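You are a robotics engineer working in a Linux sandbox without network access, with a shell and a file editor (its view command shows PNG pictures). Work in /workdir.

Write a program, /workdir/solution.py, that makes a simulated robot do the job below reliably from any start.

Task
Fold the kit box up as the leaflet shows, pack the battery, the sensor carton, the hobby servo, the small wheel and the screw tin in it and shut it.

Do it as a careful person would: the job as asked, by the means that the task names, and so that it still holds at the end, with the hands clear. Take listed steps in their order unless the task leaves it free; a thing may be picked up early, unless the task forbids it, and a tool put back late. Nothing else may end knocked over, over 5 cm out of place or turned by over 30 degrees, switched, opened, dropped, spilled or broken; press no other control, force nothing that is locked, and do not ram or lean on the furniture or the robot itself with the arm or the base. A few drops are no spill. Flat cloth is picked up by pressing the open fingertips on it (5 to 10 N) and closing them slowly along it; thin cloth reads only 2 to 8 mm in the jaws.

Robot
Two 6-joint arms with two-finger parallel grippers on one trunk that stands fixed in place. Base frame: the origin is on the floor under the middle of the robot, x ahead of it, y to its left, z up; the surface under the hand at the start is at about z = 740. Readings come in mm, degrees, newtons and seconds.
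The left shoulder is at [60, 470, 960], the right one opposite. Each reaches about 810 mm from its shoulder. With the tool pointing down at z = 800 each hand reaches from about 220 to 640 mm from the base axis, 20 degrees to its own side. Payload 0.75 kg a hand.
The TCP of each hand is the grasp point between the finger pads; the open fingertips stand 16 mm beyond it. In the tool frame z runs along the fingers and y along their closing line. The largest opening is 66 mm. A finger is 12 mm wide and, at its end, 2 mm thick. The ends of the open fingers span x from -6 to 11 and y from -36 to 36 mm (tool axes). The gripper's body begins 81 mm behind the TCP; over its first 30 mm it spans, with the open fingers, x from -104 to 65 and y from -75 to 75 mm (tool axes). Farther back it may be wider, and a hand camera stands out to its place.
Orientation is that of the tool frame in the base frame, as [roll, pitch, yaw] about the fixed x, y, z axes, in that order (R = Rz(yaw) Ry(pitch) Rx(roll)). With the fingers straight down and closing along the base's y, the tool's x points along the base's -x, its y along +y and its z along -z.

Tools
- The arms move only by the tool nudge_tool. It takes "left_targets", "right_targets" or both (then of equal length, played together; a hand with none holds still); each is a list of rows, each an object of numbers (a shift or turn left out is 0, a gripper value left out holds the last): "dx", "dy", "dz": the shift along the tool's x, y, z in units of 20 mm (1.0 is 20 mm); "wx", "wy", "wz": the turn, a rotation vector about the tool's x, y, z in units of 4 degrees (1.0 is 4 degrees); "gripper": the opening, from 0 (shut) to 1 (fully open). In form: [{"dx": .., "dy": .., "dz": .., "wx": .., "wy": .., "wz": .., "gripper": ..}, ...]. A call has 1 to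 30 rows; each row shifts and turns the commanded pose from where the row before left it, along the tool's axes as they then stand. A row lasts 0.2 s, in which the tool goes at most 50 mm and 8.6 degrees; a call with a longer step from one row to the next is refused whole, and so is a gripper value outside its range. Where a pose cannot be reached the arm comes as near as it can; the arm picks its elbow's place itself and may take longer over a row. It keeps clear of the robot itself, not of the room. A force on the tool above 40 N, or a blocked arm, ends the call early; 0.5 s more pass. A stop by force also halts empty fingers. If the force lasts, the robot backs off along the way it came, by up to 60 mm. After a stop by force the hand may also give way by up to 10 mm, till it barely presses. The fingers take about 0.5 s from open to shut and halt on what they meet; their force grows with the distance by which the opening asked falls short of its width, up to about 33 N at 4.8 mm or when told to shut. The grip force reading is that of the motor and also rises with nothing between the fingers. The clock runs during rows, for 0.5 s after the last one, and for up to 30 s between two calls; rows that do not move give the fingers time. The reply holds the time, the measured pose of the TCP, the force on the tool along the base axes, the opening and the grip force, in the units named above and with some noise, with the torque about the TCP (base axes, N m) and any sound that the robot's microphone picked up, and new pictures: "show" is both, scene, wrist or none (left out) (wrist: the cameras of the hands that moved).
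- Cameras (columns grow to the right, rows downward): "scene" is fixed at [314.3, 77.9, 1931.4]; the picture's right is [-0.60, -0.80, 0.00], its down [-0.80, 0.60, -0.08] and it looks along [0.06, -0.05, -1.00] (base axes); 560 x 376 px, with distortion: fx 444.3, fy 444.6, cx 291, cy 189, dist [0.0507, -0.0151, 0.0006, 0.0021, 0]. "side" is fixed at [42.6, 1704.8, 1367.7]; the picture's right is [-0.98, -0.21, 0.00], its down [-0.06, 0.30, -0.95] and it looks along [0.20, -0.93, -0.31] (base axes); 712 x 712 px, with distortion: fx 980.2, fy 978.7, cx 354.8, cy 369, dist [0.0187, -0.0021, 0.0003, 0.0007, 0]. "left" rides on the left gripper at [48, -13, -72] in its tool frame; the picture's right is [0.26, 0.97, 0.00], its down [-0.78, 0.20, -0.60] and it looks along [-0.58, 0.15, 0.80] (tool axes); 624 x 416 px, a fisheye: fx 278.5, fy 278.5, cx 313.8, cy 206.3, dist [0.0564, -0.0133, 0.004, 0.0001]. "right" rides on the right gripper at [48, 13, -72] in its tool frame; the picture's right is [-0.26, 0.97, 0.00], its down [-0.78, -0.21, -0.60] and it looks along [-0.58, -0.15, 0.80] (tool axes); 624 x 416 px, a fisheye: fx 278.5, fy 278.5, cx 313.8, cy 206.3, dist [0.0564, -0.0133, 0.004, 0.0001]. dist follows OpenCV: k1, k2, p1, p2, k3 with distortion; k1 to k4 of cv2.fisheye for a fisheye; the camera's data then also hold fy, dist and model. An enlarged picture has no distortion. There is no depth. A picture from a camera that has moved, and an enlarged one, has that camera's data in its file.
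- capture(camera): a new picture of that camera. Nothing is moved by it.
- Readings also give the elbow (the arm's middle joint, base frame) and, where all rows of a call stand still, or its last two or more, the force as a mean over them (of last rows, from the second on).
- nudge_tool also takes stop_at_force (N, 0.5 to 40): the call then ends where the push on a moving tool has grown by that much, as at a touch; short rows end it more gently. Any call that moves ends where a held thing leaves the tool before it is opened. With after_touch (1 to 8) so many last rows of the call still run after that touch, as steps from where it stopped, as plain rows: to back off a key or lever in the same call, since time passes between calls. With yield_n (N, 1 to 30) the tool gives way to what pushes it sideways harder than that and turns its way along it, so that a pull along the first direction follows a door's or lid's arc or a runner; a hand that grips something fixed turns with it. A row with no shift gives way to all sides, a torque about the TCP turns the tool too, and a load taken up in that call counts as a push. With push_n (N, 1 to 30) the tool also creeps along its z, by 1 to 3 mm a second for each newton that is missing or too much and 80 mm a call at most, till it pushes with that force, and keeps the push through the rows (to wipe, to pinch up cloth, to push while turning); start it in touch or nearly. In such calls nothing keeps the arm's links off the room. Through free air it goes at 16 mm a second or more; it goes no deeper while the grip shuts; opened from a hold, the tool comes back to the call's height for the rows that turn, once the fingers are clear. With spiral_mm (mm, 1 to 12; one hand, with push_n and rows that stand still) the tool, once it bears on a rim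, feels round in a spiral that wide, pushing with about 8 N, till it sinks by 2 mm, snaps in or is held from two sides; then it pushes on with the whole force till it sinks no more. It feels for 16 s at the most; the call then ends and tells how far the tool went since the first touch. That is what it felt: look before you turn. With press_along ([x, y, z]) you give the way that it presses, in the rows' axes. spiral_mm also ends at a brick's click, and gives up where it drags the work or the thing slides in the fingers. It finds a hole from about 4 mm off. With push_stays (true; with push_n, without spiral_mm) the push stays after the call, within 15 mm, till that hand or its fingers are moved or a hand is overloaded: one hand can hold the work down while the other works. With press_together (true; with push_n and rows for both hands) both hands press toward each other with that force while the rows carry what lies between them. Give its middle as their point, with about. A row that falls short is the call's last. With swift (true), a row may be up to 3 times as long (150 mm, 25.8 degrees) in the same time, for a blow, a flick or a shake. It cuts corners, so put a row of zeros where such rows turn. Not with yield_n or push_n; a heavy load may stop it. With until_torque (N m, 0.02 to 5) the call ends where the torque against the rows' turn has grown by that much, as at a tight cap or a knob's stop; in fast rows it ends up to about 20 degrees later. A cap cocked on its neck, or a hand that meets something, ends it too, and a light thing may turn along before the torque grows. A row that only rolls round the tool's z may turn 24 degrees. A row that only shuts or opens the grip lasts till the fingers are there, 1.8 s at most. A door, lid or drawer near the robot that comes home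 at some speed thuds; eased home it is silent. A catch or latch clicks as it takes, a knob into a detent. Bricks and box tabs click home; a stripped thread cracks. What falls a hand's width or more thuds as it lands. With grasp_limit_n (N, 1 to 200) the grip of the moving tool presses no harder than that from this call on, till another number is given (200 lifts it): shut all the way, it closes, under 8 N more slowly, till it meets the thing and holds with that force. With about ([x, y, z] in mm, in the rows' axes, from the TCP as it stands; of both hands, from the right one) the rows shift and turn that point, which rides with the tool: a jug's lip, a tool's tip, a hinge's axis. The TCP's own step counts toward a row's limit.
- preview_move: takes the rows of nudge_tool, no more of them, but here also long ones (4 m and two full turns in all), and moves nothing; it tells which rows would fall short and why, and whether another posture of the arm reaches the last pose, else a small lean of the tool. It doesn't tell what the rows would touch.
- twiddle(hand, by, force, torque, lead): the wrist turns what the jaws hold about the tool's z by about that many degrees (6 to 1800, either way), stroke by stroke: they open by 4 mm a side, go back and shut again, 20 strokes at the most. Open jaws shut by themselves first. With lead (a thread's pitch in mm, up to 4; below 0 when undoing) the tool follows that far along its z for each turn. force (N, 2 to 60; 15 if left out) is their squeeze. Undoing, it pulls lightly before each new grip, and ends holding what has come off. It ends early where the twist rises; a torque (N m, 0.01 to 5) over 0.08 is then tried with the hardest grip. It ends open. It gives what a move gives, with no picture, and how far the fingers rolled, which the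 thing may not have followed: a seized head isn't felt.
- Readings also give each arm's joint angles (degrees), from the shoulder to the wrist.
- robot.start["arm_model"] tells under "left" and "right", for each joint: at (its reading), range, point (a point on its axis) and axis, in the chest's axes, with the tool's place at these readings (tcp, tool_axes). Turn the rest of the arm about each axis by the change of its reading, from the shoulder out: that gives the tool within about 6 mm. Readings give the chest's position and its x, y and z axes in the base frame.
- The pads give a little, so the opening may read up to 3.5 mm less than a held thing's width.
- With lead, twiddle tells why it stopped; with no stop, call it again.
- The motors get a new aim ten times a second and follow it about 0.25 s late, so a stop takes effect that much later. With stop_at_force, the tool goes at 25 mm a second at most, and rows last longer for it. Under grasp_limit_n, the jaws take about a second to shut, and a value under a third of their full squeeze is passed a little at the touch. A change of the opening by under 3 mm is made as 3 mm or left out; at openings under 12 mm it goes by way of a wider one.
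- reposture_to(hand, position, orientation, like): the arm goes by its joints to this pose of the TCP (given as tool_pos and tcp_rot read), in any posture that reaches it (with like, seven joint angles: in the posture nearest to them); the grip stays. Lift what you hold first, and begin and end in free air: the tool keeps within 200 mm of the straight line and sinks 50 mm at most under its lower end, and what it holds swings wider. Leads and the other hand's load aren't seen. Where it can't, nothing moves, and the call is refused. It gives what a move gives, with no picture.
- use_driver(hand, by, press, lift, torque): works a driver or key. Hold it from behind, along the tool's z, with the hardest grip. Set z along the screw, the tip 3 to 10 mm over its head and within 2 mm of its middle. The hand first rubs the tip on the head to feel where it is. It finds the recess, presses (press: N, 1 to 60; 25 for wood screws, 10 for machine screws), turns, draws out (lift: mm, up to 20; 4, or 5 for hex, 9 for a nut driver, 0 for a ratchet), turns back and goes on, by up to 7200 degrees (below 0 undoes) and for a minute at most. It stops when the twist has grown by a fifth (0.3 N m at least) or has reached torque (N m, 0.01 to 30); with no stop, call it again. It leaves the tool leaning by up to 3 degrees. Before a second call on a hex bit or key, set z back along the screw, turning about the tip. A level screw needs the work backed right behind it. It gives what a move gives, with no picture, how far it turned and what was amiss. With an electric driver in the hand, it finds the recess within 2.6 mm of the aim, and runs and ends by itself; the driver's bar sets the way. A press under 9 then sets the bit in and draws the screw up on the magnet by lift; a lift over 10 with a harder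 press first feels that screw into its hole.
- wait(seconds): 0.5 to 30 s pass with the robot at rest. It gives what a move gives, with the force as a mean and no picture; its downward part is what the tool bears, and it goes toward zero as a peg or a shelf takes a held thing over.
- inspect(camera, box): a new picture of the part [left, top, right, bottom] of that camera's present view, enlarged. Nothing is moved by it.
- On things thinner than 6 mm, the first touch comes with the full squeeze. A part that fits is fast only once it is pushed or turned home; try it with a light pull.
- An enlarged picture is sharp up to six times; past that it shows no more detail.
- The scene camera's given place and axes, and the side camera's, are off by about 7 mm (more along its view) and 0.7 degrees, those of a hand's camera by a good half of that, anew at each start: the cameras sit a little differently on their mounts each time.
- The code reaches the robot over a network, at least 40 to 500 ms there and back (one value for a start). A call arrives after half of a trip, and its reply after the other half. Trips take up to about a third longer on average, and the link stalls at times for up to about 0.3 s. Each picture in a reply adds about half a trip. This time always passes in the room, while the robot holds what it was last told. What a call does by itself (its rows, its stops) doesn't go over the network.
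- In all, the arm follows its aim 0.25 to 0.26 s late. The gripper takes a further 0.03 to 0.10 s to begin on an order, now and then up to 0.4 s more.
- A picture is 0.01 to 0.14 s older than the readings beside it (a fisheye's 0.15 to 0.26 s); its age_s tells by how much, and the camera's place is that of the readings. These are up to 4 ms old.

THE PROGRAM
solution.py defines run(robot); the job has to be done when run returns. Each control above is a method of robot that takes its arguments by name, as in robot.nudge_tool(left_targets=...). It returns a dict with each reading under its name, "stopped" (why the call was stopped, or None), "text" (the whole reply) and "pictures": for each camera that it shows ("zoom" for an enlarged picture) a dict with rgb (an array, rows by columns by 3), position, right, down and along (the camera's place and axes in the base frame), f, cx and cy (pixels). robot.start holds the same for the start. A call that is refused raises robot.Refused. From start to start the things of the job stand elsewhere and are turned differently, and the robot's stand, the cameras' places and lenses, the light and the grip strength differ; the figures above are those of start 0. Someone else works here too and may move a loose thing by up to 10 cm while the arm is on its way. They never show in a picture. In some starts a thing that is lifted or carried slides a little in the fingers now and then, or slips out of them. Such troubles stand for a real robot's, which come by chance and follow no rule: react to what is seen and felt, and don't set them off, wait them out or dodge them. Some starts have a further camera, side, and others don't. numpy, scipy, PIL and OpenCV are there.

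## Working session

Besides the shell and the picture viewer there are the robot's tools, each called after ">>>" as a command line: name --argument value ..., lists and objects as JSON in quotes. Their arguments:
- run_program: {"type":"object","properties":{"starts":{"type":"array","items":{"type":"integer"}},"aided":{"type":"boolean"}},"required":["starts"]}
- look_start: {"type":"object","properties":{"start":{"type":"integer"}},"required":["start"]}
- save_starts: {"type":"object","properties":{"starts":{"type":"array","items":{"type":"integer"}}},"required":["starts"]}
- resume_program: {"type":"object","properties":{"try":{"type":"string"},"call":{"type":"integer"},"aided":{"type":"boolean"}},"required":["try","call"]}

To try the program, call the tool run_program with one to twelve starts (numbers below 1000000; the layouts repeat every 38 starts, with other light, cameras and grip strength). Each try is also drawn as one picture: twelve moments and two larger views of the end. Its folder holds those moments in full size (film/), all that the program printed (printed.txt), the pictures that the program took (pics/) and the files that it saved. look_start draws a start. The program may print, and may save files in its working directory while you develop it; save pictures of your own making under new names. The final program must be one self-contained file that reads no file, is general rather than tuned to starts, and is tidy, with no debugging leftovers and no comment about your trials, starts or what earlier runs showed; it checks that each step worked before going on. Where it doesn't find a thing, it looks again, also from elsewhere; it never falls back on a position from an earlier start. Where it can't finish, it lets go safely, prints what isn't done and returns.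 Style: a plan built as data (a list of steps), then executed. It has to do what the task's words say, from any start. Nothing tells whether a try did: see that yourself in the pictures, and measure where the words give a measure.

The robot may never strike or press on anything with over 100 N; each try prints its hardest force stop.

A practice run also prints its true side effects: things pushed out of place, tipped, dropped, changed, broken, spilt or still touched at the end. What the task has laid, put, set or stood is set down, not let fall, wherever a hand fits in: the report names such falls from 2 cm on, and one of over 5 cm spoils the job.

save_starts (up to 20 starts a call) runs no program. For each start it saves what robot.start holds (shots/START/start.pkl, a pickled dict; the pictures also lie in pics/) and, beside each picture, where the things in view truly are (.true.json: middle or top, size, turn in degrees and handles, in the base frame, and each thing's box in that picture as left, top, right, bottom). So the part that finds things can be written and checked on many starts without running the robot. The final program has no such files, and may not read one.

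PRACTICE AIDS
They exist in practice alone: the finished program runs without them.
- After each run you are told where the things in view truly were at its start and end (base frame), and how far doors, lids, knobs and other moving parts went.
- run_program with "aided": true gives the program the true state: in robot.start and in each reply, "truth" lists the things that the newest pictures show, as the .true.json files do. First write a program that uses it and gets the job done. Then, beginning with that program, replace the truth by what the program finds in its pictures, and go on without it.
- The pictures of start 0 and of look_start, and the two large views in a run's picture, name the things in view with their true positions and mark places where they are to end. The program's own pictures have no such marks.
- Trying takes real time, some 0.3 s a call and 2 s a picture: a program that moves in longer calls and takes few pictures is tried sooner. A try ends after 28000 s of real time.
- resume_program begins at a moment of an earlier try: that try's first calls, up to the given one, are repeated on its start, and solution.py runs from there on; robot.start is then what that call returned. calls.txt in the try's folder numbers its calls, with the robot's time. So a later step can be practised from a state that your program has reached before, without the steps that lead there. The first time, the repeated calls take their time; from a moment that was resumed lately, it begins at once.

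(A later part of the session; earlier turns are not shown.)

```bash
cd /workdir && cat src/a_geom.py src/b_arm.py
```

```text
import numpy as np
import cv2
from scipy.optimize import least_squares
from scipy.spatial.transform import Rotation

TABLE = 740.0
X, Y, Z = np.eye(3)


class Failed(Exception):
    """A step did not work and could not be put right."""


def vec(*a):
    return np.array(a, float)


def unit(v):
    v = np.asarray(v, float)
    return v / (np.linalg.norm(v, axis=-1, keepdims=True) + 1e-12)


def rot(w):
    """Rotation matrix of a rotation vector in degrees."""
    return cv2.Rodrigues(np.radians(np.asarray(w, float)))[0]


def rotvec(R):
    return Rotation.from_matrix(R).as_rotvec(degrees=True)


def nearest_rotation(A):
    u, _, v = np.linalg.svd(np.asarray(A, float))
    return u @ v


def sind(a):
    return np.sin(np.radians(a))


def cosd(a):
    return np.cos(np.radians(a))


def wrap(a, period=360.0):
    return (a + period / 2) % period - period / 2


def aim(fingers, camera):
    """Tool axes with the fingers along one direction and the camera on the side of another."""
    z = unit(fingers)
    x = unit(camera - np.dot(camera, z) * z)
    return np.column_stack([x, np.cross(z, x), z])


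# ---------------------------------------------------------------- the arms

JOINTS = [0, 1, 3, 4, 5, 6]
TIP = vec(3.3, 0, 16.5)                        # middle of the shut fingertips, tool axes
OPENING = 66.0
LINK_KG = vec(.8, .35, .4, .12, .65)
SAG = vec(0, .155, .125, .5, .3, 0)            # degrees that a joint gives per N m of weight
BAND = vec(.08, .08, .25, .14, .2, .14)        # degrees that a joint trails its aim ...
BAND_LOAD = vec(0, .09, .055, 0, 0, 0)         # ... and more per N m that it bears
GIVE = vec(.78, .18, .23, .65, .3, 3.)         # degrees per N m of push


class Way:
    """A point of a path: fingertip place, tool axes, opening (mm) and push (N)."""

    def __init__(self, p, R, grip=None, push=(0, 0, 0), step=None, dwell=0):
        self.p, self.R, self.grip, self.push = np.array(p, float), R, grip, np.array(push, float)
        self.step, self.dwell = step, dwell


class Arm:
    """Kinematics of one arm, as the motors read it and as calibrated against the blank."""

    def __init__(self, name, start):
        self.name = name
        self.side = 1 if name == 'left' else -1
        model = start['arm_model'][name]
        chest, axes = np.array(start['chest position']), np.array(start['chest axes']).T
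        self.home = np.array(model['at'])[JOINTS]
        self.limits = np.array(model['range'])[JOINTS]
        self.points = np.array(model['point'])[JOINTS] @ axes.T + chest
        self.axes = unit(np.array(model['axis'])[JOINTS] @ axes.T)
        self.tool = axes @ nearest_rotation(np.array(model['tool_axes']).T)
        self.tip0 = axes @ model['tcp'] + chest + self.tool @ TIP
        self.offset, self.droop, self.shift = np.zeros(6), np.zeros(6), np.zeros(3)
        self.mount, self.nudge = np.zeros(6), np.zeros(3)
        self.read(start)
        self.aimed = self.q + self.lead(self.q, np.zeros(6))
        self.trend = np.zeros(6)
        self.push = np.zeros(3)
        self.grip = self.width
        self.goal = self.pose()

    def chain(self, q):
        """Fingertip, tool axes, and a point and the direction of each joint's axis."""
        R, t, P, A = np.eye(3), np.zeros(3), np.empty((6, 3)), np.empty((6, 3))
        for i in range(6):
            P[i], A[i] = R @ self.points[i] + t, R @ self.axes[i]
            D = rot(A[i] * (q[i] - self.home[i]))
            R, t = D @ R, D @ (t - P[i]) + P[i]
        return R @ self.tip0 + t, R @ self.tool, P, A

    def weight(self, q):
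        """Torque of the arm's own weight on each joint, N m."""
        p, R, P, A = self.chain(q)
        mids = np.vstack([(P[1:5] + P[2:6]) / 2, p + R @ vec(-18, 0, -116)])
        borne = np.triu(np.ones((6, 5)), -1) * LINK_KG * 9.81e-3
        arm = (borne[:, :, None] * (mids[None] - P[:, None])).sum(1)
        return A[:, 1] * arm[:, 0] - A[:, 0] * arm[:, 1]

    def fk(self, q, true=True):
        if not true:
            return self.chain(q)[:2]
        p, R = self.chain(q + self.offset + self.droop * self.weight(q))[:2]
        return p + self.shift + self.nudge, R

    def ik(self, p, R, q, true=True):
        """Joint angles for a pose, found from q on; None if it is out of reach."""
        q = np.array(q, float)
        for _ in range(25):
            p0, R0 = self.fk(q, true)
            miss = np.r_[p - p0, np.radians(rotvec(R @ R0.T)) * 200]
            if np.abs(miss).max() < .03:
                return q
            tip, _, P, A = self.chain(q)
            J = np.r_[np.cross(A, tip - P).T, A.T * 200]
            step = np.degrees(J.T @ np.linalg.solve(J @ J.T + np.eye(6), miss))
            q += step * min(1, 25 / np.abs(step).max())
        return None

    def lead(self, q, trend, push=np.zeros(3)):
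        """How far the aim must lie beyond q to make up for weight, friction and a push."""
        load = self.weight(q)
        tip, _, P, A = self.chain(q)
        torque = np.cross(A, tip - P) @ push / 1000
        return -SAG * load + (BAND + BAND_LOAD * np.abs(load)) * trend + GIVE * torque

    def give(self):
        """How far the fingertips yield to a force: a matrix in mm per N."""
        tip, _, P, A = self.chain(self.q)
        J = np.cross(A, tip - P)
        return J.T @ (np.radians(GIVE)[:, None] * J) / 1000

    def read(self, reply):
        R = Rotation.from_euler('xyz', reply[self.name + '_tcp_rot'], degrees=True).as_matrix()
        self.reading = np.array(reply[self.name + '_tool_pos'], float), R
        q = np.array(reply[self.name + '_joint angles'])[JOINTS]
        fine = self.ik(self.reading[0] + R @ TIP, R, q, true=False)
        self.q = fine if fine is not None and np.abs(fine - q).max() < 1.5 else q
        self.width = reply[self.name + '_gripper_width']
        self.force = np.array(reply.get(self.name + '_mean force', reply[self.name + '_force']), float)

    def pose(self):
        return self.fk(self.q)

    def tip(self):
        return self.pose()[0]

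    def stations(self, ways, step):
        """Cuts a path into rows: joint angles, opening and push for each."""
        (p0, R0), q, grip, push = self.pose(), self.q, self.grip, self.push
        out = []
        for way in ways:
            turn = rotvec(way.R @ R0.T)
            stride = way.step or step
            n = int(np.ceil(max(np.linalg.norm(way.p - p0) / stride,
                                np.linalg.norm(turn) / min(6.5, stride * .6), 1e-3)))
            grip = grip if way.grip is None else way.grip
            for t in np.arange(1, n + 1) / n:
                nxt = self.ik(p0 + t * (way.p - p0), rot(turn * t) @ R0, q)
                if nxt is None or not self.allowed(nxt) or np.abs(nxt - q).max() > 30:
                    raise Failed('the %s arm cannot reach %s' % (self.name, np.round(way.p)))
                q = nxt
                out.append((q, grip, push + t * (way.push - push)))
            out += [out[-1]] * way.dwell
            p0, R0, push = way.p, way.R, way.push
        return out

    def allowed(self, q):
        return bool(np.all(q > self.limits[:, 0] + 3) and np.all(q < self.limits[:, 1] - 3))

    def row_to(self, aimed, grip):
        """The row that takes the commanded pose to these joint angles, or as far as a row goes."""
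        (p0, R0), (p1, R1) = self.fk(self.aimed, False), self.fk(aimed, False)
        shift, turn = R0.T @ (p1 - R1 @ TIP - p0 + R0 @ TIP), rotvec(R0.T @ R1)
        over = max(np.linalg.norm(shift) / 49, np.linalg.norm(turn) / 8.4)
        if over > 1:
            return self.row_to(self.aimed + (aimed - self.aimed) * .95 / over, grip)
        self.aimed, self.grip = aimed, grip
        values = np.r_[shift / 20, turn / 4, np.clip(grip / OPENING, 0, 1)]
        return dict(zip(('dx', 'dy', 'dz', 'wx', 'wy', 'wz', 'gripper'), map(float, values)))


class Hands:
    """Moves the two arms along paths of their true fingertips."""

    def __init__(self, robot):
        self.robot = robot
        self.left, self.right = Arm('left', robot.start), Arm('right', robot.start)
        self.arms = self.left, self.right
        self.reply = robot.start

    def call(self, tool, **args):
        reply = getattr(self.robot, tool)(**args)
        if 'left_tool_pos' in reply:
            self.reply = reply
            for arm in self.arms:
                arm.read(reply)
        return reply

    def play(self, tracks, **options):
        """Plays lists of stations. True if all rows ran."""
        n = max(map(len, tracks.values()))
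        last = {arm: arm.q for arm in tracks}
        for first in range(0, n, 30):
            rows = {}
            for arm, track in tracks.items():
                rows[arm.name + '_targets'] = mine = []
                for i in range(first, min(n, first + 30)):
                    q, grip, arm.push = track[min(i, len(track) - 1)]
                    arm.trend = np.clip(arm.trend + (q - last[arm]) / .1, -1, 1)
                    mine.append(arm.row_to(q + arm.lead(q, arm.trend, arm.push), grip))
                    last[arm] = q
            extra = {k: v for k, v in options.items() if k != 'show' or first + 30 >= n}
            reply = self.call('nudge_tool', **rows, **extra)
            if reply['stopped'] or any('out of reach' in key for key in reply):
                for arm in tracks:
                    arm.trend, arm.push = np.zeros(6), np.zeros(3)
                    arm.aimed = arm.q + arm.lead(arm.q, arm.trend)
                return False
        return True

    def move(self, paths, step=30, brace=None, **options):
        """paths: for each arm a Way or a list of them; step: mm a row; brace: a hand that pushes against them."""
        paths = {arm: ways if isinstance(ways, list) else [ways] for arm, ways in paths.items()}
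        tracks = {arm: arm.stations(ways, step) for arm, ways in paths.items()}
        if brace:
            track, = tracks.values()
            tracks[brace] = [(brace.q, brace.grip, vec(*-.6 * push[:2], brace.push[2])) for _, _, push in track]
        for arm, ways in paths.items():
            arm.goal = ways[-1].p, ways[-1].R
        return self.play(tracks, **options)

    def settle(self, *arms, within=1.0):
        """Takes out what is left between free hands and their goals."""
        for _ in range(3):
            rows = {}
            for arm in arms:
                miss = arm.ik(*arm.goal, arm.q)
                if miss is None or np.linalg.norm(arm.goal[0] - arm.tip()) < within:
                    continue
                want, miss = miss, miss - arm.q
                far = np.abs(miss) > .06
                same = np.sign(miss) == np.sign(arm.trend)
                arm.trend = np.where(far, np.sign(miss), arm.trend)
                aimed = np.where(same, arm.aimed + miss, want + arm.lead(want, arm.trend))
                rows[arm.name + '_targets'] = [arm.row_to(np.where(far, aimed, arm.aimed), arm.grip), {'dx': 0.}]
            if not rows:
                return
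            self.call('nudge_tool', **rows)

    def swing(self, arm, p, R, like):
        """Goes by the joints to a pose in the posture near 'like'; the commanded pose is then exactly known."""
        q = arm.ik(p, R, like)
        if q is None or not arm.allowed(q):
            raise Failed('the %s arm cannot reach %s' % (arm.name, np.round(p)))
        arm.trend, arm.push = np.sign(q - arm.q), np.zeros(3)
        aimed = q + arm.lead(q, arm.trend)
        tip, axes = arm.fk(aimed, False)
        self.call('reposture_to', hand=arm.name, position=list(map(float, tip - axes @ TIP)),
                  orientation=list(map(float, Rotation.from_matrix(axes).as_euler('xyz', degrees=True))),
                  like=list(map(float, np.insert(aimed, 2, 0))))
        arm.aimed, arm.goal = aimed, (np.array(p, float), R)
```

```bash
cd /workdir && cat src/c_cam.py src/d_box.py
```

```text
# ---------------------------------------------------------------- pictures

class View:
    """One picture with its lens and its place; p and R may be replaced by better values."""

    def __init__(self, pic):
        self.p = np.array(pic['position'], float)
        self.R = nearest_rotation(np.column_stack([pic['right'], pic['down'], pic['along']]))
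        self.f, self.c = vec(pic['f'], pic.get('fy', pic['f'])), vec(pic['cx'], pic['cy'])
        self.model, self.k = pic.get('model'), pic.get('dist')
        self.rgb = cv2.GaussianBlur(pic['rgb'].astype(np.float32), (0, 0), .7)
        self.size = vec(*pic['rgb'].shape[1::-1])
        red, blue = self.rgb[..., 0], self.rgb[..., 2]
        self.red, self.blueness = red.copy(), (blue - red) / (blue + red + 20)
        dark = (self.rgb.max(2) < .3 * np.percentile(red, 97)) & (blue < 1.25 * red + 4)
        dark = cv2.morphologyEx(dark.astype(np.float32), cv2.MORPH_OPEN, np.ones((9, 9)))
        self.hidden = cv2.dilate(dark, np.ones((11, 11)))
        self.arm = None
        self.table_hue, self.table_level = self.table_colour()

    def table_colour(self):
        """Hue and brightness of the blue table, as logarithms."""
        xs, ys = np.meshgrid(np.arange(250, 700, 12.), np.arange(-560, 560, 12.))
        P = np.c_[xs.ravel(), ys.ravel(), np.full(xs.size, TABLE)]
        uv = self.project(P)
        log = np.log(self.sample(self.rgb, uv)[self.inside(uv) & (unit(P - self.p) @ self.R[:, 2] > .3)] + 6)
        if len(log) < 20:
            return vec(-.23, .27), 4.
        blue = log[:, 2] - log[:, 0]
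        log = log[blue >= np.percentile(blue, 92) - .2]
        return np.median(log[:, ::2] - log[:, 1:2], 0), np.median(log[:, 1])

    def lens(self, Q):
        """Pixels of points given in the camera's axes."""
        k = self.k
        if self.model == 'fisheye':
            r = np.hypot(Q[..., 0], Q[..., 1]) + 1e-9
            t = np.arctan2(r, Q[..., 2])
            m = Q[..., :2] * (t * np.polyval([k[3], k[2], k[1], k[0], 1], t * t) / r)[..., None]
        else:
            m = Q[..., :2] / np.maximum(Q[..., 2:], 1e-6)
            if self.model:
                x, y = m[..., 0], m[..., 1]
                r2 = np.minimum(x * x + y * y, 2)
                g = np.polyval([k[4], k[1], k[0], 1], r2)
                m = np.stack([x * g + 2 * k[2] * x * y + k[3] * (r2 + 2 * x * x),
                              y * g + 2 * k[3] * x * y + k[2] * (r2 + 2 * y * y)], -1)
        return m * self.f + self.c

    def project(self, P):
        return self.lens((P - self.p) @ self.R)

    def rays(self, uv):
        uv = np.array(uv, float).reshape(-1, 2)
        m = (uv - self.c) / self.f
        if self.model == 'fisheye':
            d, k = np.linalg.norm(m, axis=1) + 1e-9, self.k
            t = d
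            for _ in range(8):
                t = d / np.polyval([k[3], k[2], k[1], k[0], 1], t * t)
            return np.c_[m * (np.sin(t) / d)[:, None], np.cos(t)] @ self.R.T
        Q = np.c_[m, np.ones(len(m))]
        for _ in range(6):
            Q[:, :2] += (uv - self.lens(Q)) / self.f
        return unit(Q) @ self.R.T

    def on_level(self, uv, z):
        d = self.rays(uv)
        return self.p + d * ((z - self.p[2]) / np.minimum(d[:, 2], -1e-3))[:, None]

    def inside(self, uv, rim=3):
        return np.all((uv > rim) & (uv < self.size - 1 - rim), axis=-1)

    def sample(self, image, uv):
        flat = uv.reshape(len(uv), -1, 2).astype(np.float32)
        out = cv2.remap(image, flat[..., 0], flat[..., 1], cv2.INTER_LINEAR, borderValue=0)
        return out.reshape(uv.shape[:-1] + image.shape[2:])

    def ride_on(self, arm):
        """Notes the arm's state and the camera's given place in the tool's axes."""
        tcp, R = arm.reading
        self.arm, self.q, self.width = arm, arm.q.copy(), arm.width
        self.seat = R.T @ (self.p - tcp) - TIP, R.T @ self.R
        self.place()
        return self

    def in_tool(self, mount):
        D = rot(mount[3:])
        return D @ self.seat[0] + mount[:3], D @ self.seat[1]

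    def place(self):
        (p, R), (cp, cR) = self.arm.fk(self.q), self.in_tool(self.arm.mount)
        self.p, self.R = p + R @ cp, R @ cR

    def across(self, P, along, outward):
        """Pixels of edge points and the picture's direction across the edge, pointing outward."""
        u = self.project(P)
        t = self.project(P + along * .5) - u
        n = unit(np.c_[t[:, 1], -t[:, 0]])
        return u, n * np.sign(((self.project(P + outward * .5) - u) * n).sum(1))[:, None]


def card_edges(view, u, n, reach):
    """Looks across each edge point for the step from white card to blue table."""
    s = np.arange(-reach - 4, reach + 4.1, .5)
    uv = u[:, None] + s[None, :, None] * n[:, None]
    red, blue = view.sample(view.red, uv), view.sample(view.blueness, uv)
    i, k = np.arange(8, len(s) - 8), np.arange(len(u))
    before, step, after = (red[:, i - 2 + d] - red[:, i + 2 + d] for d in (-1, 0, 1))
    good = ((np.maximum(blue[:, i + 5], blue[:, i + 8]) > blue[:, i - 6] + .1) & (red[:, i - 6] > 50)
            & (step > .12 * red[:, i - 6]) & (step >= before) & (step >= after))
    score = np.where(good, np.log(np.maximum(step, 1)) - np.abs(s[i]) / reach, -9)
    j = score.argmax(1)
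    a, b, c = before[k, j], step[k, j], after[k, j]
    off = s[i[j]] + .25 * (c - a) / np.maximum(2 * b - a - c, 1e-3)
    return (score[k, j] > -9) & view.inside(u), u + off[:, None] * n


def finger_lines(width):
    """Points, directions and inner points of the fingers' silhouette near their tips (from TIP)."""
    P, T, inner = [], [], []
    for s in (1, -1):
        near, far, back = (vec(x, s * (width / 2 + e), 16.88) for x, e in ((8.2, .12), (-1.54, .12), (8.2, 2.55)))
        for a, b, parts in ((near, far, np.linspace(.2, .8, 5)),
                            (far, far + 40 * vec(-.35, s * .09, -1), np.linspace(.08, 1, 10)),
                            (back, back + 30 * vec(.21, s * .42, -1), np.linspace(.1, 1, 10))):
            for t in parts:
                P.append(a + t * (b - a))
                T.append(unit(b - a))
                inner.append(vec(0, s * (width / 2 + 3), 0))
    return np.array(P) - TIP, np.array(T), np.array(inner) - TIP


def fit_mount(views):
    """How a hand's camera sits on its mount, from the outline of the open fingers."""
    def pixels(view, mount, P):
        p, R = view.in_tool(mount)
        return view.lens((P - p) @ R)

    mount = np.zeros(6)
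    for reach in (25, 25, 15, 8, 4, 3):
        found = []
        for view in views:
            P, T, inner = finger_lines(view.width)
            u = pixels(view, mount, P)
            t = pixels(view, mount, P + T) - u
            n = unit(np.c_[t[:, 1], -t[:, 0]])
            n *= np.sign(((u - pixels(view, mount, inner)) * n).sum(1))[:, None]
            s = np.arange(-reach - 3, reach + 3.1, .5)
            light = view.sample(view.rgb, u[:, None] + s[None, :, None] * n[:, None]).max(2)
            i, k, root = np.arange(6, len(s) - 6), np.arange(len(u)), np.sqrt(light)
            step = np.where(light[:, i - 5] < 90, root[:, i + 2] - root[:, i - 2], 0)
            j = step.argmax(1)
            slope = np.stack([light[k, i[j] + d + 1] - light[k, i[j] + d - 1] for d in range(-4, 5)], 1).clip(0)
            off = s[i[j]] + .5 * (slope @ np.arange(-4, 5)) / (slope.sum(1) + 1e-6)
            good = step[k, j] > 1.5
            found.append((view, P[good], (u + off[:, None] * n)[good], n[good]))

        def misses(m):
            edge = [((pixels(v, m, P) - u) * n).sum(1) / max(.4, reach / 6) for v, P, u, n in found]
            return np.r_[np.concatenate(edge) / np.sqrt(len(views)), m[:3] / 6, m[3:] / .4]

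        mount = least_squares(misses, mount, loss='soft_l1', f_scale=.5).x
    return mount


# ---------------------------------------------------------------- the kit box
# Box axes: origin on the table under the floor's middle, y toward the lid, z up.

CARD = 2.8
SIDE, END, EAR, WALL = 91.6, 96.6, 93.2, 53.0
ROLL, LID_END, WING = 156.3, 332.4, 87.0


def mirrored(half):
    return np.array(list(half) + [(-x, y) for x, y in half[::-1]], float)


def make_panels():
    """name: (parent, point on the crease, direction away from it, outline when flat)."""
    panels = {
        'floor': (None, None, None, mirrored([(SIDE, -END), (SIDE, END)])),
        'front': ('floor', (0, -END), (0, -1), mirrored([(92.3, -END - WALL), (92.3, -101.7), (90.8, -END)])),
        'top': ('front', (0, -END - WALL), (0, -1), mirrored([(87.9, -ROLL), (88.3, -END - WALL)])),
        'inner': ('top', (0, -ROLL), (0, -1), mirrored(
            [(33, -206.4), (35.7, -209.4), (65.7, -209.4), (68.5, -206.4), (84.9, -206.4), (87.9, -ROLL)])),
        'back': ('floor', (0, END), (0, 1), mirrored([(90.8, END), (90.8, END + WALL)])),
        'lid': ('back', (0, END + WALL), (0, 1), mirrored([(WING, END + WALL), (WING, LID_END)])),
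        'flap': ('lid', (0, LID_END), (0, 1), mirrored([(81.6, LID_END), (69.7, 375.8)]))}
    ear = np.array([(94.5, EAR), (141.6, EAR), (141.6, 132), (131.5, 152.4), (94.5, 152.4)])
    wall = np.array([(SIDE, -EAR), (143.3, -EAR), (143.3, EAR), (SIDE, EAR)])
    wing = np.array([(WING, 155.8), (95, 157.6), (103, 162.8), (113, 173.4), (122.3, 187.5), (131, 204.8),
                     (131.4, 307.4), (WING, 325)])
    for s in (1, -1):
        panels['side', s] = 'floor', (s * SIDE, 0), (s, 0), (wall * (s, 1))[::s]
        panels['front ear', s] = ('side', s), (0, -EAR), (0, -1), (ear * (s, -1))[::-s]
        panels['back ear', s] = ('side', s), (0, EAR), (0, 1), (ear * (s, 1))[::s]
        panels['wing', s] = 'lid', (s * WING, 0), (s, 0), (wing * (s, 1))[::s]
    return panels


PANELS = make_panels()
SLOTS = [np.array([(x - 18.5, -92), (x - 18.5, -87.2), (x + 18.5, -87.2), (x + 18.5, -92)]) for x in (50.1, -50.1)]


def in_outline(outline, xy):
    """Which of the points lie inside a polygon."""
    a, b = outline[:, None], np.roll(outline, -1, 0)[:, None]
    spans = (a[..., 1] > xy[:, 1]) != (b[..., 1] > xy[:, 1])
    at = a[..., 0] + (xy[:, 1] - a[..., 1]) * (b[..., 0] - a[..., 0]) / (b[..., 1] - a[..., 1] + 1e-9)
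    return (spans & (xy[:, 0] < at)).sum(0) % 2 == 1


def edge_points(outline, step=5.0):
    """Points along an outline with their outward directions."""
    P, N = [], []
    for a, b in zip(outline, np.roll(outline, -1, 0)):
        length = np.linalg.norm(b - a)
        if length > 9:
            t = (b - a) / length
            for s in np.linspace(3, length - 3, max(1, int(length / step))):
                P.append(a + s * t)
                N.append((t[1], -t[0]))
    return np.array(P), np.array(N)


def blank_rim():
    """Points on the upper rim of the flat blank where the table shows beside it."""
    P, N = map(np.vstack, zip(*[edge_points(o) for o in [p[3] for p in PANELS.values()] + SLOTS]))
    free = ~np.any([in_outline(p[3], P + 4 * N) for p in PANELS.values()], 0)
    free |= np.any([in_outline(o, P + N) for o in SLOTS], 0)
    return np.c_[P, np.full(len(P), CARD)][free], np.c_[N, np.zeros(len(N))][free]


RIM, RIM_OUT = blank_rim()


class Box:
    """Where the box lies and how far each crease is folded."""

    def __init__(self, x, y, yaw):
        self.at = vec(x, y, yaw)
        self.fold = {name: 0.0 for name in PANELS}

    @property
    def R(self):
        return rot(Z * self.at[2])

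    @property
    def origin(self):
        return vec(self.at[0], self.at[1], TABLE)

    def point(self, *p):
        return np.asarray(p[0] if len(p) == 1 else p, float) @ self.R.T + self.origin

    def local(self, P):
        return (P - self.origin) @ self.R

    def frames(self, fold=None):
        """For each panel the turn and shift from its flat place to its folded one, in box axes."""
        fold, out = {**self.fold, **(fold or {})}, {}
        for name, (parent, crease, away, _) in PANELS.items():
            if parent is None:
                out[name] = np.eye(3), np.zeros(3)
                continue
            R, t = out[parent]
            D, pivot = rot(vec(away[1], -away[0], 0) * fold[name]), vec(*crease, CARD / 2)
            out[name] = R @ D, R @ (pivot - D @ pivot) + t
        return out


def find_blank(view, cell=4.0):
    """The flat blank in a picture from above, by matching its shape with what is not table."""
    xs, ys = np.arange(-150, 1000, cell), np.arange(-700, 700, cell)
    grid = np.stack(np.broadcast_arrays(xs[:, None], ys[None], TABLE + CARD), -1)
    uv = view.project(grid)
    rgb, blue = view.sample(view.rgb, uv), view.sample(view.blueness, uv)
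    on_top = (grid[..., 0] > 230) & (grid[..., 0] < 700) & (np.abs(grid[..., 1]) < 550) & (rgb.max(2) > 25)
    split = np.mean(np.percentile(blue[on_top], [12, 75]))
    table = (blue > split) & (rgb[..., 2] > rgb[..., 1])
    near = cv2.blur(rgb[..., 2] * table, (61, 61)) / (cv2.blur(table.astype(np.float32), (61, 61)) + 1e-3)
    white = ~table & (rgb.min(2) > .6 * rgb.max(2)) & (rgb.max(2) > near)
    shown = (white.astype(np.float32) - table).astype(np.float32)
    half, best = int(330 / cell), (-np.inf,)
    for yaw in np.arange(0, 360, 2.):
        R, shape = rot(Z * yaw)[:2, :2], np.zeros((2 * half + 1,) * 2, np.uint8)
        for panel in PANELS.values():
            corners = ((panel[3] - (0, 83)) @ R.T / cell + half)[:, ::-1]
            cv2.fillPoly(shape, [np.round(corners * 16).astype(np.int32)], 1, shift=4)
        ring = cv2.dilate(shape, np.ones((9, 9), np.uint8)) - shape
        core = cv2.erode(shape, np.ones((9, 9), np.uint8))
        pattern = shape - .8 * core - ring.astype(np.float32)
        score = cv2.matchTemplate(shown, pattern.astype(np.float32), cv2.TM_CCORR) / np.abs(pattern).sum()
        i, j = np.unravel_index(score.argmax(), score.shape)
        if score[i, j] > best[0]:
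            best = score[i, j], vec(xs[i + half], ys[j + half]) - R @ (0, 83), yaw
    return Box(*best[1], best[2]), best[0]


class Sight:
    """A camera's place in box axes as found from edge points, and how sure it is."""

    def __init__(self, view, box, P, u, n):
        self.view, self.count = view, len(P)
        self.p, self.R = box.local(view.p), box.R.T @ view.R

        def edge(x):
            return ((view.lens((P - self.p - x[:3]) @ (rot(x[3:]) @ self.R)) - u) * n).sum(1)

        J = np.column_stack([edge(e * .01) - edge(e * 0) for e in np.eye(6)]) / .01
        doubt = np.linalg.inv(J.T @ J + 1e-3 * np.eye(6)) + np.diag([.7 ** 2] * 3 + [.2 ** 2] * 3)
        self.weights = np.linalg.cholesky(np.linalg.inv(doubt)).T

    def miss(self, box):
        self.view.place()
        return np.r_[box.local(self.view.p) - self.p, rotvec(box.R.T @ self.view.R @ self.R.T)]


def fit_view(view, box, reaches, spread):
    """Moves a view until the flat blank's rim lies on the picture's; returns the edge points found."""
    P, N = box.point(RIM), RIM_OUT @ box.R.T
    p0, R0, x = view.p, view.R, np.zeros(6)
    pivot = p0 if view.arm is None else view.arm.fk(view.q)[0]

    def put(x):
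        view.p, view.R = pivot + rot(x[3:]) @ (p0 - pivot) + x[:3], rot(x[3:]) @ R0

    def misses(x):
        put(x)
        edge = ((view.project(P[good]) - u[good]) * n[good]).sum(1)
        return np.r_[edge / max(.4, reach / 5), x[:3] / spread[0], x[3:] / spread[1]]

    for reach in reaches:
        guess, n = view.across(P, np.cross(N, Z), N)
        good, u = card_edges(view, guess, n, reach)
        x = least_squares(misses, x, loss='cauchy', x_scale=[1, 1, 1, .3, .3, .3]).x
        put(x)
    good &= np.abs(((view.project(P) - u) * n).sum(1)) < .8
    return Sight(view, box, RIM[good], u[good], n[good])


def calibrate(box, sights):
    """Fits the arms' joint offsets and the blank's place to what the hands' cameras saw of it."""
    arms = list({sight.view.arm: None for sight in sights})
    at0, mounts = box.at.copy(), [arm.mount.copy() for arm in arms]
    spread = np.r_[[1.2, 1.2, 1.2, 2.5, 2.5, 2.5], [.1, .25, .5, .5], [1.5] * 3, [.7] * 3, [.3] * 3]

    def misses(x):
        box.at = at0 + x[:3]
        for arm, mount, y in zip(arms, mounts, x[3:].reshape(-1, 19)):
            arm.offset, arm.droop, arm.shift, arm.mount = y[:6], np.r_[0, y[6:10], 0], y[10:13], mount + y[13:]
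        return np.concatenate([x / np.r_[30, 30, 2, np.tile(spread, len(arms))]]
                              + [sight.weights @ sight.miss(box) for sight in sights])

    fit = least_squares(misses, np.zeros(3 + 19 * len(arms)), loss='soft_l1', f_scale=2, max_nfev=15)
    return np.sqrt(np.mean(misses(fit.x)[len(fit.x):] ** 2))
```

```bash
cd /workdir && cat src/e_track.py src/f_items.py
```

```text
def panel_rims():
    """Points along every panel's outline, flat: panel's number, place, outward direction, whether it is a cut."""
    index, P, N = [], [], []
    for i, (name, panel) in enumerate(PANELS.items()):
        for outline in [panel[3]] + (SLOTS if name == 'floor' else []):
            p, n = edge_points(outline)
            index, P, N = index + [i] * len(p), P + list(p), N + list(n)
    P, N = np.array(P), np.array(N)
    cut = ~np.any([in_outline(p[3], P + .5 * N) for p in PANELS.values()], 0)
    cut |= np.any([in_outline(o, P + .5 * N) for o in SLOTS], 0)
    return np.array(index), np.c_[P, np.full(len(P), CARD / 2)], np.c_[N, np.zeros(len(N))], cut


RIM_PANEL, RIM_AT, RIM_AWAY, RIM_CUT = panel_rims()


def placed(box):
    """Turn and shift of every panel in the base frame."""
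    R, t = map(np.array, zip(*box.frames().values()))
    return box.R @ R, box.point(t)


def first_hit(frames, eye, rays):
    """How far each ray goes before it meets card."""
    best = np.full(len(rays), np.inf)
    for R, t, panel in zip(*frames, PANELS.values()):
        o, d = (eye - t) @ R, rays @ R
        with np.errstate(divide='ignore', invalid='ignore'):
            far = np.nan_to_num((CARD / 2 - o[2]) / d[:, 2], posinf=-1, neginf=-1)
        hit = (far > 0) & in_outline(panel[3], o[:2] + d[:, :2] * far[:, None])
        best = np.where(hit, np.minimum(best, far), best)
    return best


def visible_rims(view, box):
    """The rim points that should show as an edge of a white face: numbers, flat places, pixels, normals."""
    frames = placed(box)
    R, t = frames[0][RIM_PANEL], frames[1][RIM_PANEL]
    mid, away, normal = np.einsum('nij,nj->ni', R, RIM_AT) + t, np.einsum('nij,nj->ni', R, RIM_AWAY), R[:, :, 2]
    facing = (unit(view.p - mid) * normal).sum(1)
    flat = RIM_AT + np.sign(facing)[:, None] * Z * CARD / 2
    P = np.einsum('nij,nj->ni', R, flat) + t
    u, n = view.across(P, np.cross(away, normal), away)
    keep = np.flatnonzero(view.inside(u) & (np.abs(facing) > .12) & (unit(P - view.p) @ view.R[:, 2] > .2))
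    P, u, n = P[keep], u[keep], n[keep]
    far = np.linalg.norm(P - view.p, axis=1)
    cut_face = ((view.project(2 * mid[keep] - P) - u) * n).sum(1) * RIM_CUT[keep]
    clear = first_hit(frames, view.p, view.rays(u - 3 * n)) > far - 3 - 2 / np.abs(facing[keep]) - far * .015
    table = np.isinf(first_hit(frames, view.p, view.rays(u + (2 + cut_face.clip(0))[:, None] * n)))
    good = clear & (table | (cut_face > 1.2)) & (view.sample(view.hidden, u) < .5)
    return keep[good], flat[keep][good], u[good], n[good]


def white_edges(view, u, n, reach):
    """Looks across each point for the nearest strong fall from white card to anything darker."""
    s = np.arange(-reach - 3, reach + 3.1, .5)
    uv = u[:, None] + s[None, :, None] * n[:, None]
    red, hidden = view.sample(view.red, uv), view.sample(view.hidden, uv)
    i, k = np.arange(6, len(s) - 6), np.arange(len(u))
    before, step, after = (red[:, i - 2 + d] - red[:, i + 2 + d] for d in (-1, 0, 1))
    share = step / (red[:, i - 4] + 15)
    good = (share > .13) & (step >= before) & (step >= after) & (hidden[:, i] < .5) & view.inside(uv[:, i])
    score = np.where(good, np.log(share.clip(.01, .3)) - np.abs(s[i]) / reach, -9)
    j = score.argmax(1)
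    a, b, c = before[k, j], step[k, j], after[k, j]
    off = s[i[j]] + .25 * (c - a) / np.maximum(2 * b - a - c, 1e-3)
    return score[k, j] > -9, u + off[:, None] * n


def track(box, views, creases=(), reaches=(24, 14, 8, 4, 2.5)):
    """Fits the box's place and these creases' angles to the pictures; returns, by panel, rim points met and sought."""
    at0, fold0, eyes = box.at.copy(), [box.fold[c] for c in creases], [(v.p, v.R) for v in views]
    spread = np.r_[20, 20, 5, np.full(len(creases), 20), np.tile([.5, .5, .5, .2, .2, .2], len(views))]
    x = np.zeros(len(spread))

    def put(x):
        box.at = at0 + x[:3]
        box.fold.update(zip(creases, fold0 + x[3:3 + len(creases)]))
        for view, (p, R), y in zip(views, eyes, x[3 + len(creases):].reshape(-1, 6)):
            view.p, view.R = p + y[:3], rot(y[3:]) @ R

    def edges():
        R, t = placed(box)
        return np.concatenate([((v.project(np.einsum('nij,nj->ni', R[i], flat) + t[i]) - u) * n).sum(1)
                               for v, i, flat, u, n in found])

    def misses(x):
        put(x)
        return np.r_[edges() / max(.7, reach / 5), 3 * x / spread]

    for reach in reaches:
        found, sought = [], np.zeros(len(PANELS))
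        for view in views:
            keep, flat, guess, n = visible_rims(view, box)
            if len(keep):
                good, u = white_edges(view, guess, n, reach)
                found.append((view, RIM_PANEL[keep][good], flat[good], u[good], n[good]))
                sought += np.bincount(RIM_PANEL[keep], minlength=len(PANELS))
        if not found:
            return {name: (0, 0) for name in PANELS}
        x = least_squares(misses, x, loss='cauchy', x_scale=np.minimum(spread, 1), max_nfev=8).x
        put(x)
    met = np.bincount(np.concatenate([f[1] for f in found])[np.abs(edges()) < 1.2], minlength=len(PANELS))
    return dict(zip(PANELS, zip(met, sought)))


# ---------------------------------------------------------------- the things to pack

# log(red / green) and log(blue / green), less those of the table
HUES = {'table': (0, 0), 'grey': (.23, -.27), 'green': (-.5, -.68), 'red': (1.05, -.5), 'yellow': (.36, -1.05),
        'blue': (-.08, .33)}


class Plan:
    """A picture laid flat on a level, as maps of how much each cell has of each colour."""

    def __init__(self, view, low, high, cell, height):
        self.low, self.cell = vec(*low), cell
        xs, ys = (np.arange(a, b, cell) for a, b in zip(low, high))
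        self.grid = np.stack(np.broadcast_arrays(xs[:, None], ys[None], TABLE + height), -1)
        uv = view.project(self.grid)
        seen = view.inside(uv) & (unit(self.grid - view.p) @ view.R[:, 2] > .3)
        log = np.log(view.sample(view.rgb, uv) + 6)
        hue = log[..., ::2] - log[..., 1:2] - view.table_hue
        near = np.exp(-np.linalg.norm(hue[..., None, :] - np.array(list(HUES.values())), axis=-1) / .06)
        self.maps = dict(zip(HUES, np.moveaxis(near / near.sum(-1, keepdims=True) * seen[..., None], -1, 0)))
        table, size = self.maps['table'], (int(160 / cell),) * 2
        level = (cv2.blur(log[..., 1] * table, size) + .01 * view.table_level) / (cv2.blur(table, size) + .01)
        bright = np.clip((log[..., 1] - level + .5) / .4, 0, 1)
        self.maps['white'], self.maps['black'] = self.maps['grey'] * bright, self.maps['grey'] * (1 - bright)
        self.maps['table'] = table * np.clip((log[..., 1] - level + 1.5) / .4, 0, 1)

    def of(self, colours):
        return sum(self.maps[c] for c in colours.split()).astype(np.float32)


class Item:
    """A thing to pack. The fingers close along its y; marks: colours and half sizes of what shows from above."""

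    def __init__(self, name, width, radius, marks, slot, period=180, grasp=0.):
        self.name, self.width, self.radius, self.marks, self.slot = name, width, radius, marks, slot
        self.period, self.grasp = period, grasp
        self.at, self.packed = None, False

    def stencils(self, yaw, cell):
        """For each mark, the weight of each cell around the thing's middle."""
        s = np.arange(-int((self.radius + 8) / cell), int((self.radius + 8) / cell) + 1) * cell
        x, y = np.moveaxis(np.stack(np.meshgrid(s, s, indexing='ij'), -1) @ rot(Z * yaw)[:2, :2], -1, 0)
        taken = np.zeros(x.shape)
        for colours, shapes in self.marks:
            depth = np.max([r[0] - np.hypot(x, y) if len(r) == 1 else np.minimum(r[1] - np.abs(x - r[0]), r[2] - np.abs(y))
                            for r in shapes], 0)
            part = np.clip(depth / cell + .5, 0, 1) * (1 - taken)
            taken += part
            yield colours, (part / part.sum()).astype(np.float32)

    def match(self, plan, yaws):
        """The best place and turn of the thing in a plan, and how well it fits there (0 to 1)."""
        best = (-1,)
        for yaw in yaws if self.period else [0.]:
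            fits = [cv2.filter2D(plan.of(colours), -1, stencil, borderType=cv2.BORDER_CONSTANT)
                    for colours, stencil in self.stencils(yaw, plan.cell)]
            score = np.prod(np.maximum(fits, 1e-4), 0) ** (1 / len(fits))
            i = np.unravel_index(score.argmax(), score.shape)
            best = max(best, (score[i], *plan.grid[i][:2], yaw))
        return vec(*best[1:]), best[0]

    def find(self, view, low, high):
        """Looks for the thing between two corners, first coarsely."""
        at, _ = self.match(Plan(view, low, high, 3., 16), np.arange(0, self.period, 20.))
        plan = Plan(view, at[:2] - 60, at[:2] + 60, 1., 16)
        at, _ = self.match(plan, np.arange(0, self.period, 8.))
        return self.match(plan, at[2] + np.arange(-6, 7, 1.5))


def make_items():
    """Slots: across the box, toward the robot's left, and whether the fingers close across the box."""
    ground = 'table white'
    return [Item('battery', 35, 40, [('green white', [(0, 28, 12)]), ('green', [(0, 33.5, 17.5)]),
                                     (ground, [(0, 39, 23)])], (20, 0, False)),
            Item('sensor carton', 44, 38, [('red white', [(0, 26, 16)]), ('red', [(0, 30.5, 22.5)]),
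                                           (ground, [(0, 36, 28)])], (-37, 44, True)),
            Item('hobby servo', 40, 33, [('blue white', [(-8, 11, 16)]), ('blue', [(-4, 18.5, 20.5), (6, 2, 27)]),
                                         (ground, [(-4, 24, 27)])], (38, 52, True), 360, -8),
            Item('small wheel', 54, 28, [('yellow', [(18.5,)]), ('black', [(27,)]), (ground, [(33,)])],
                 (-33, -50, True), 0),
            Item('screw tin', 47, 25, [('grey', [(15,)]), ('white', [(23.5,)]), ('table', [(30,)])],
                 (37, -52, True), 0)]
```

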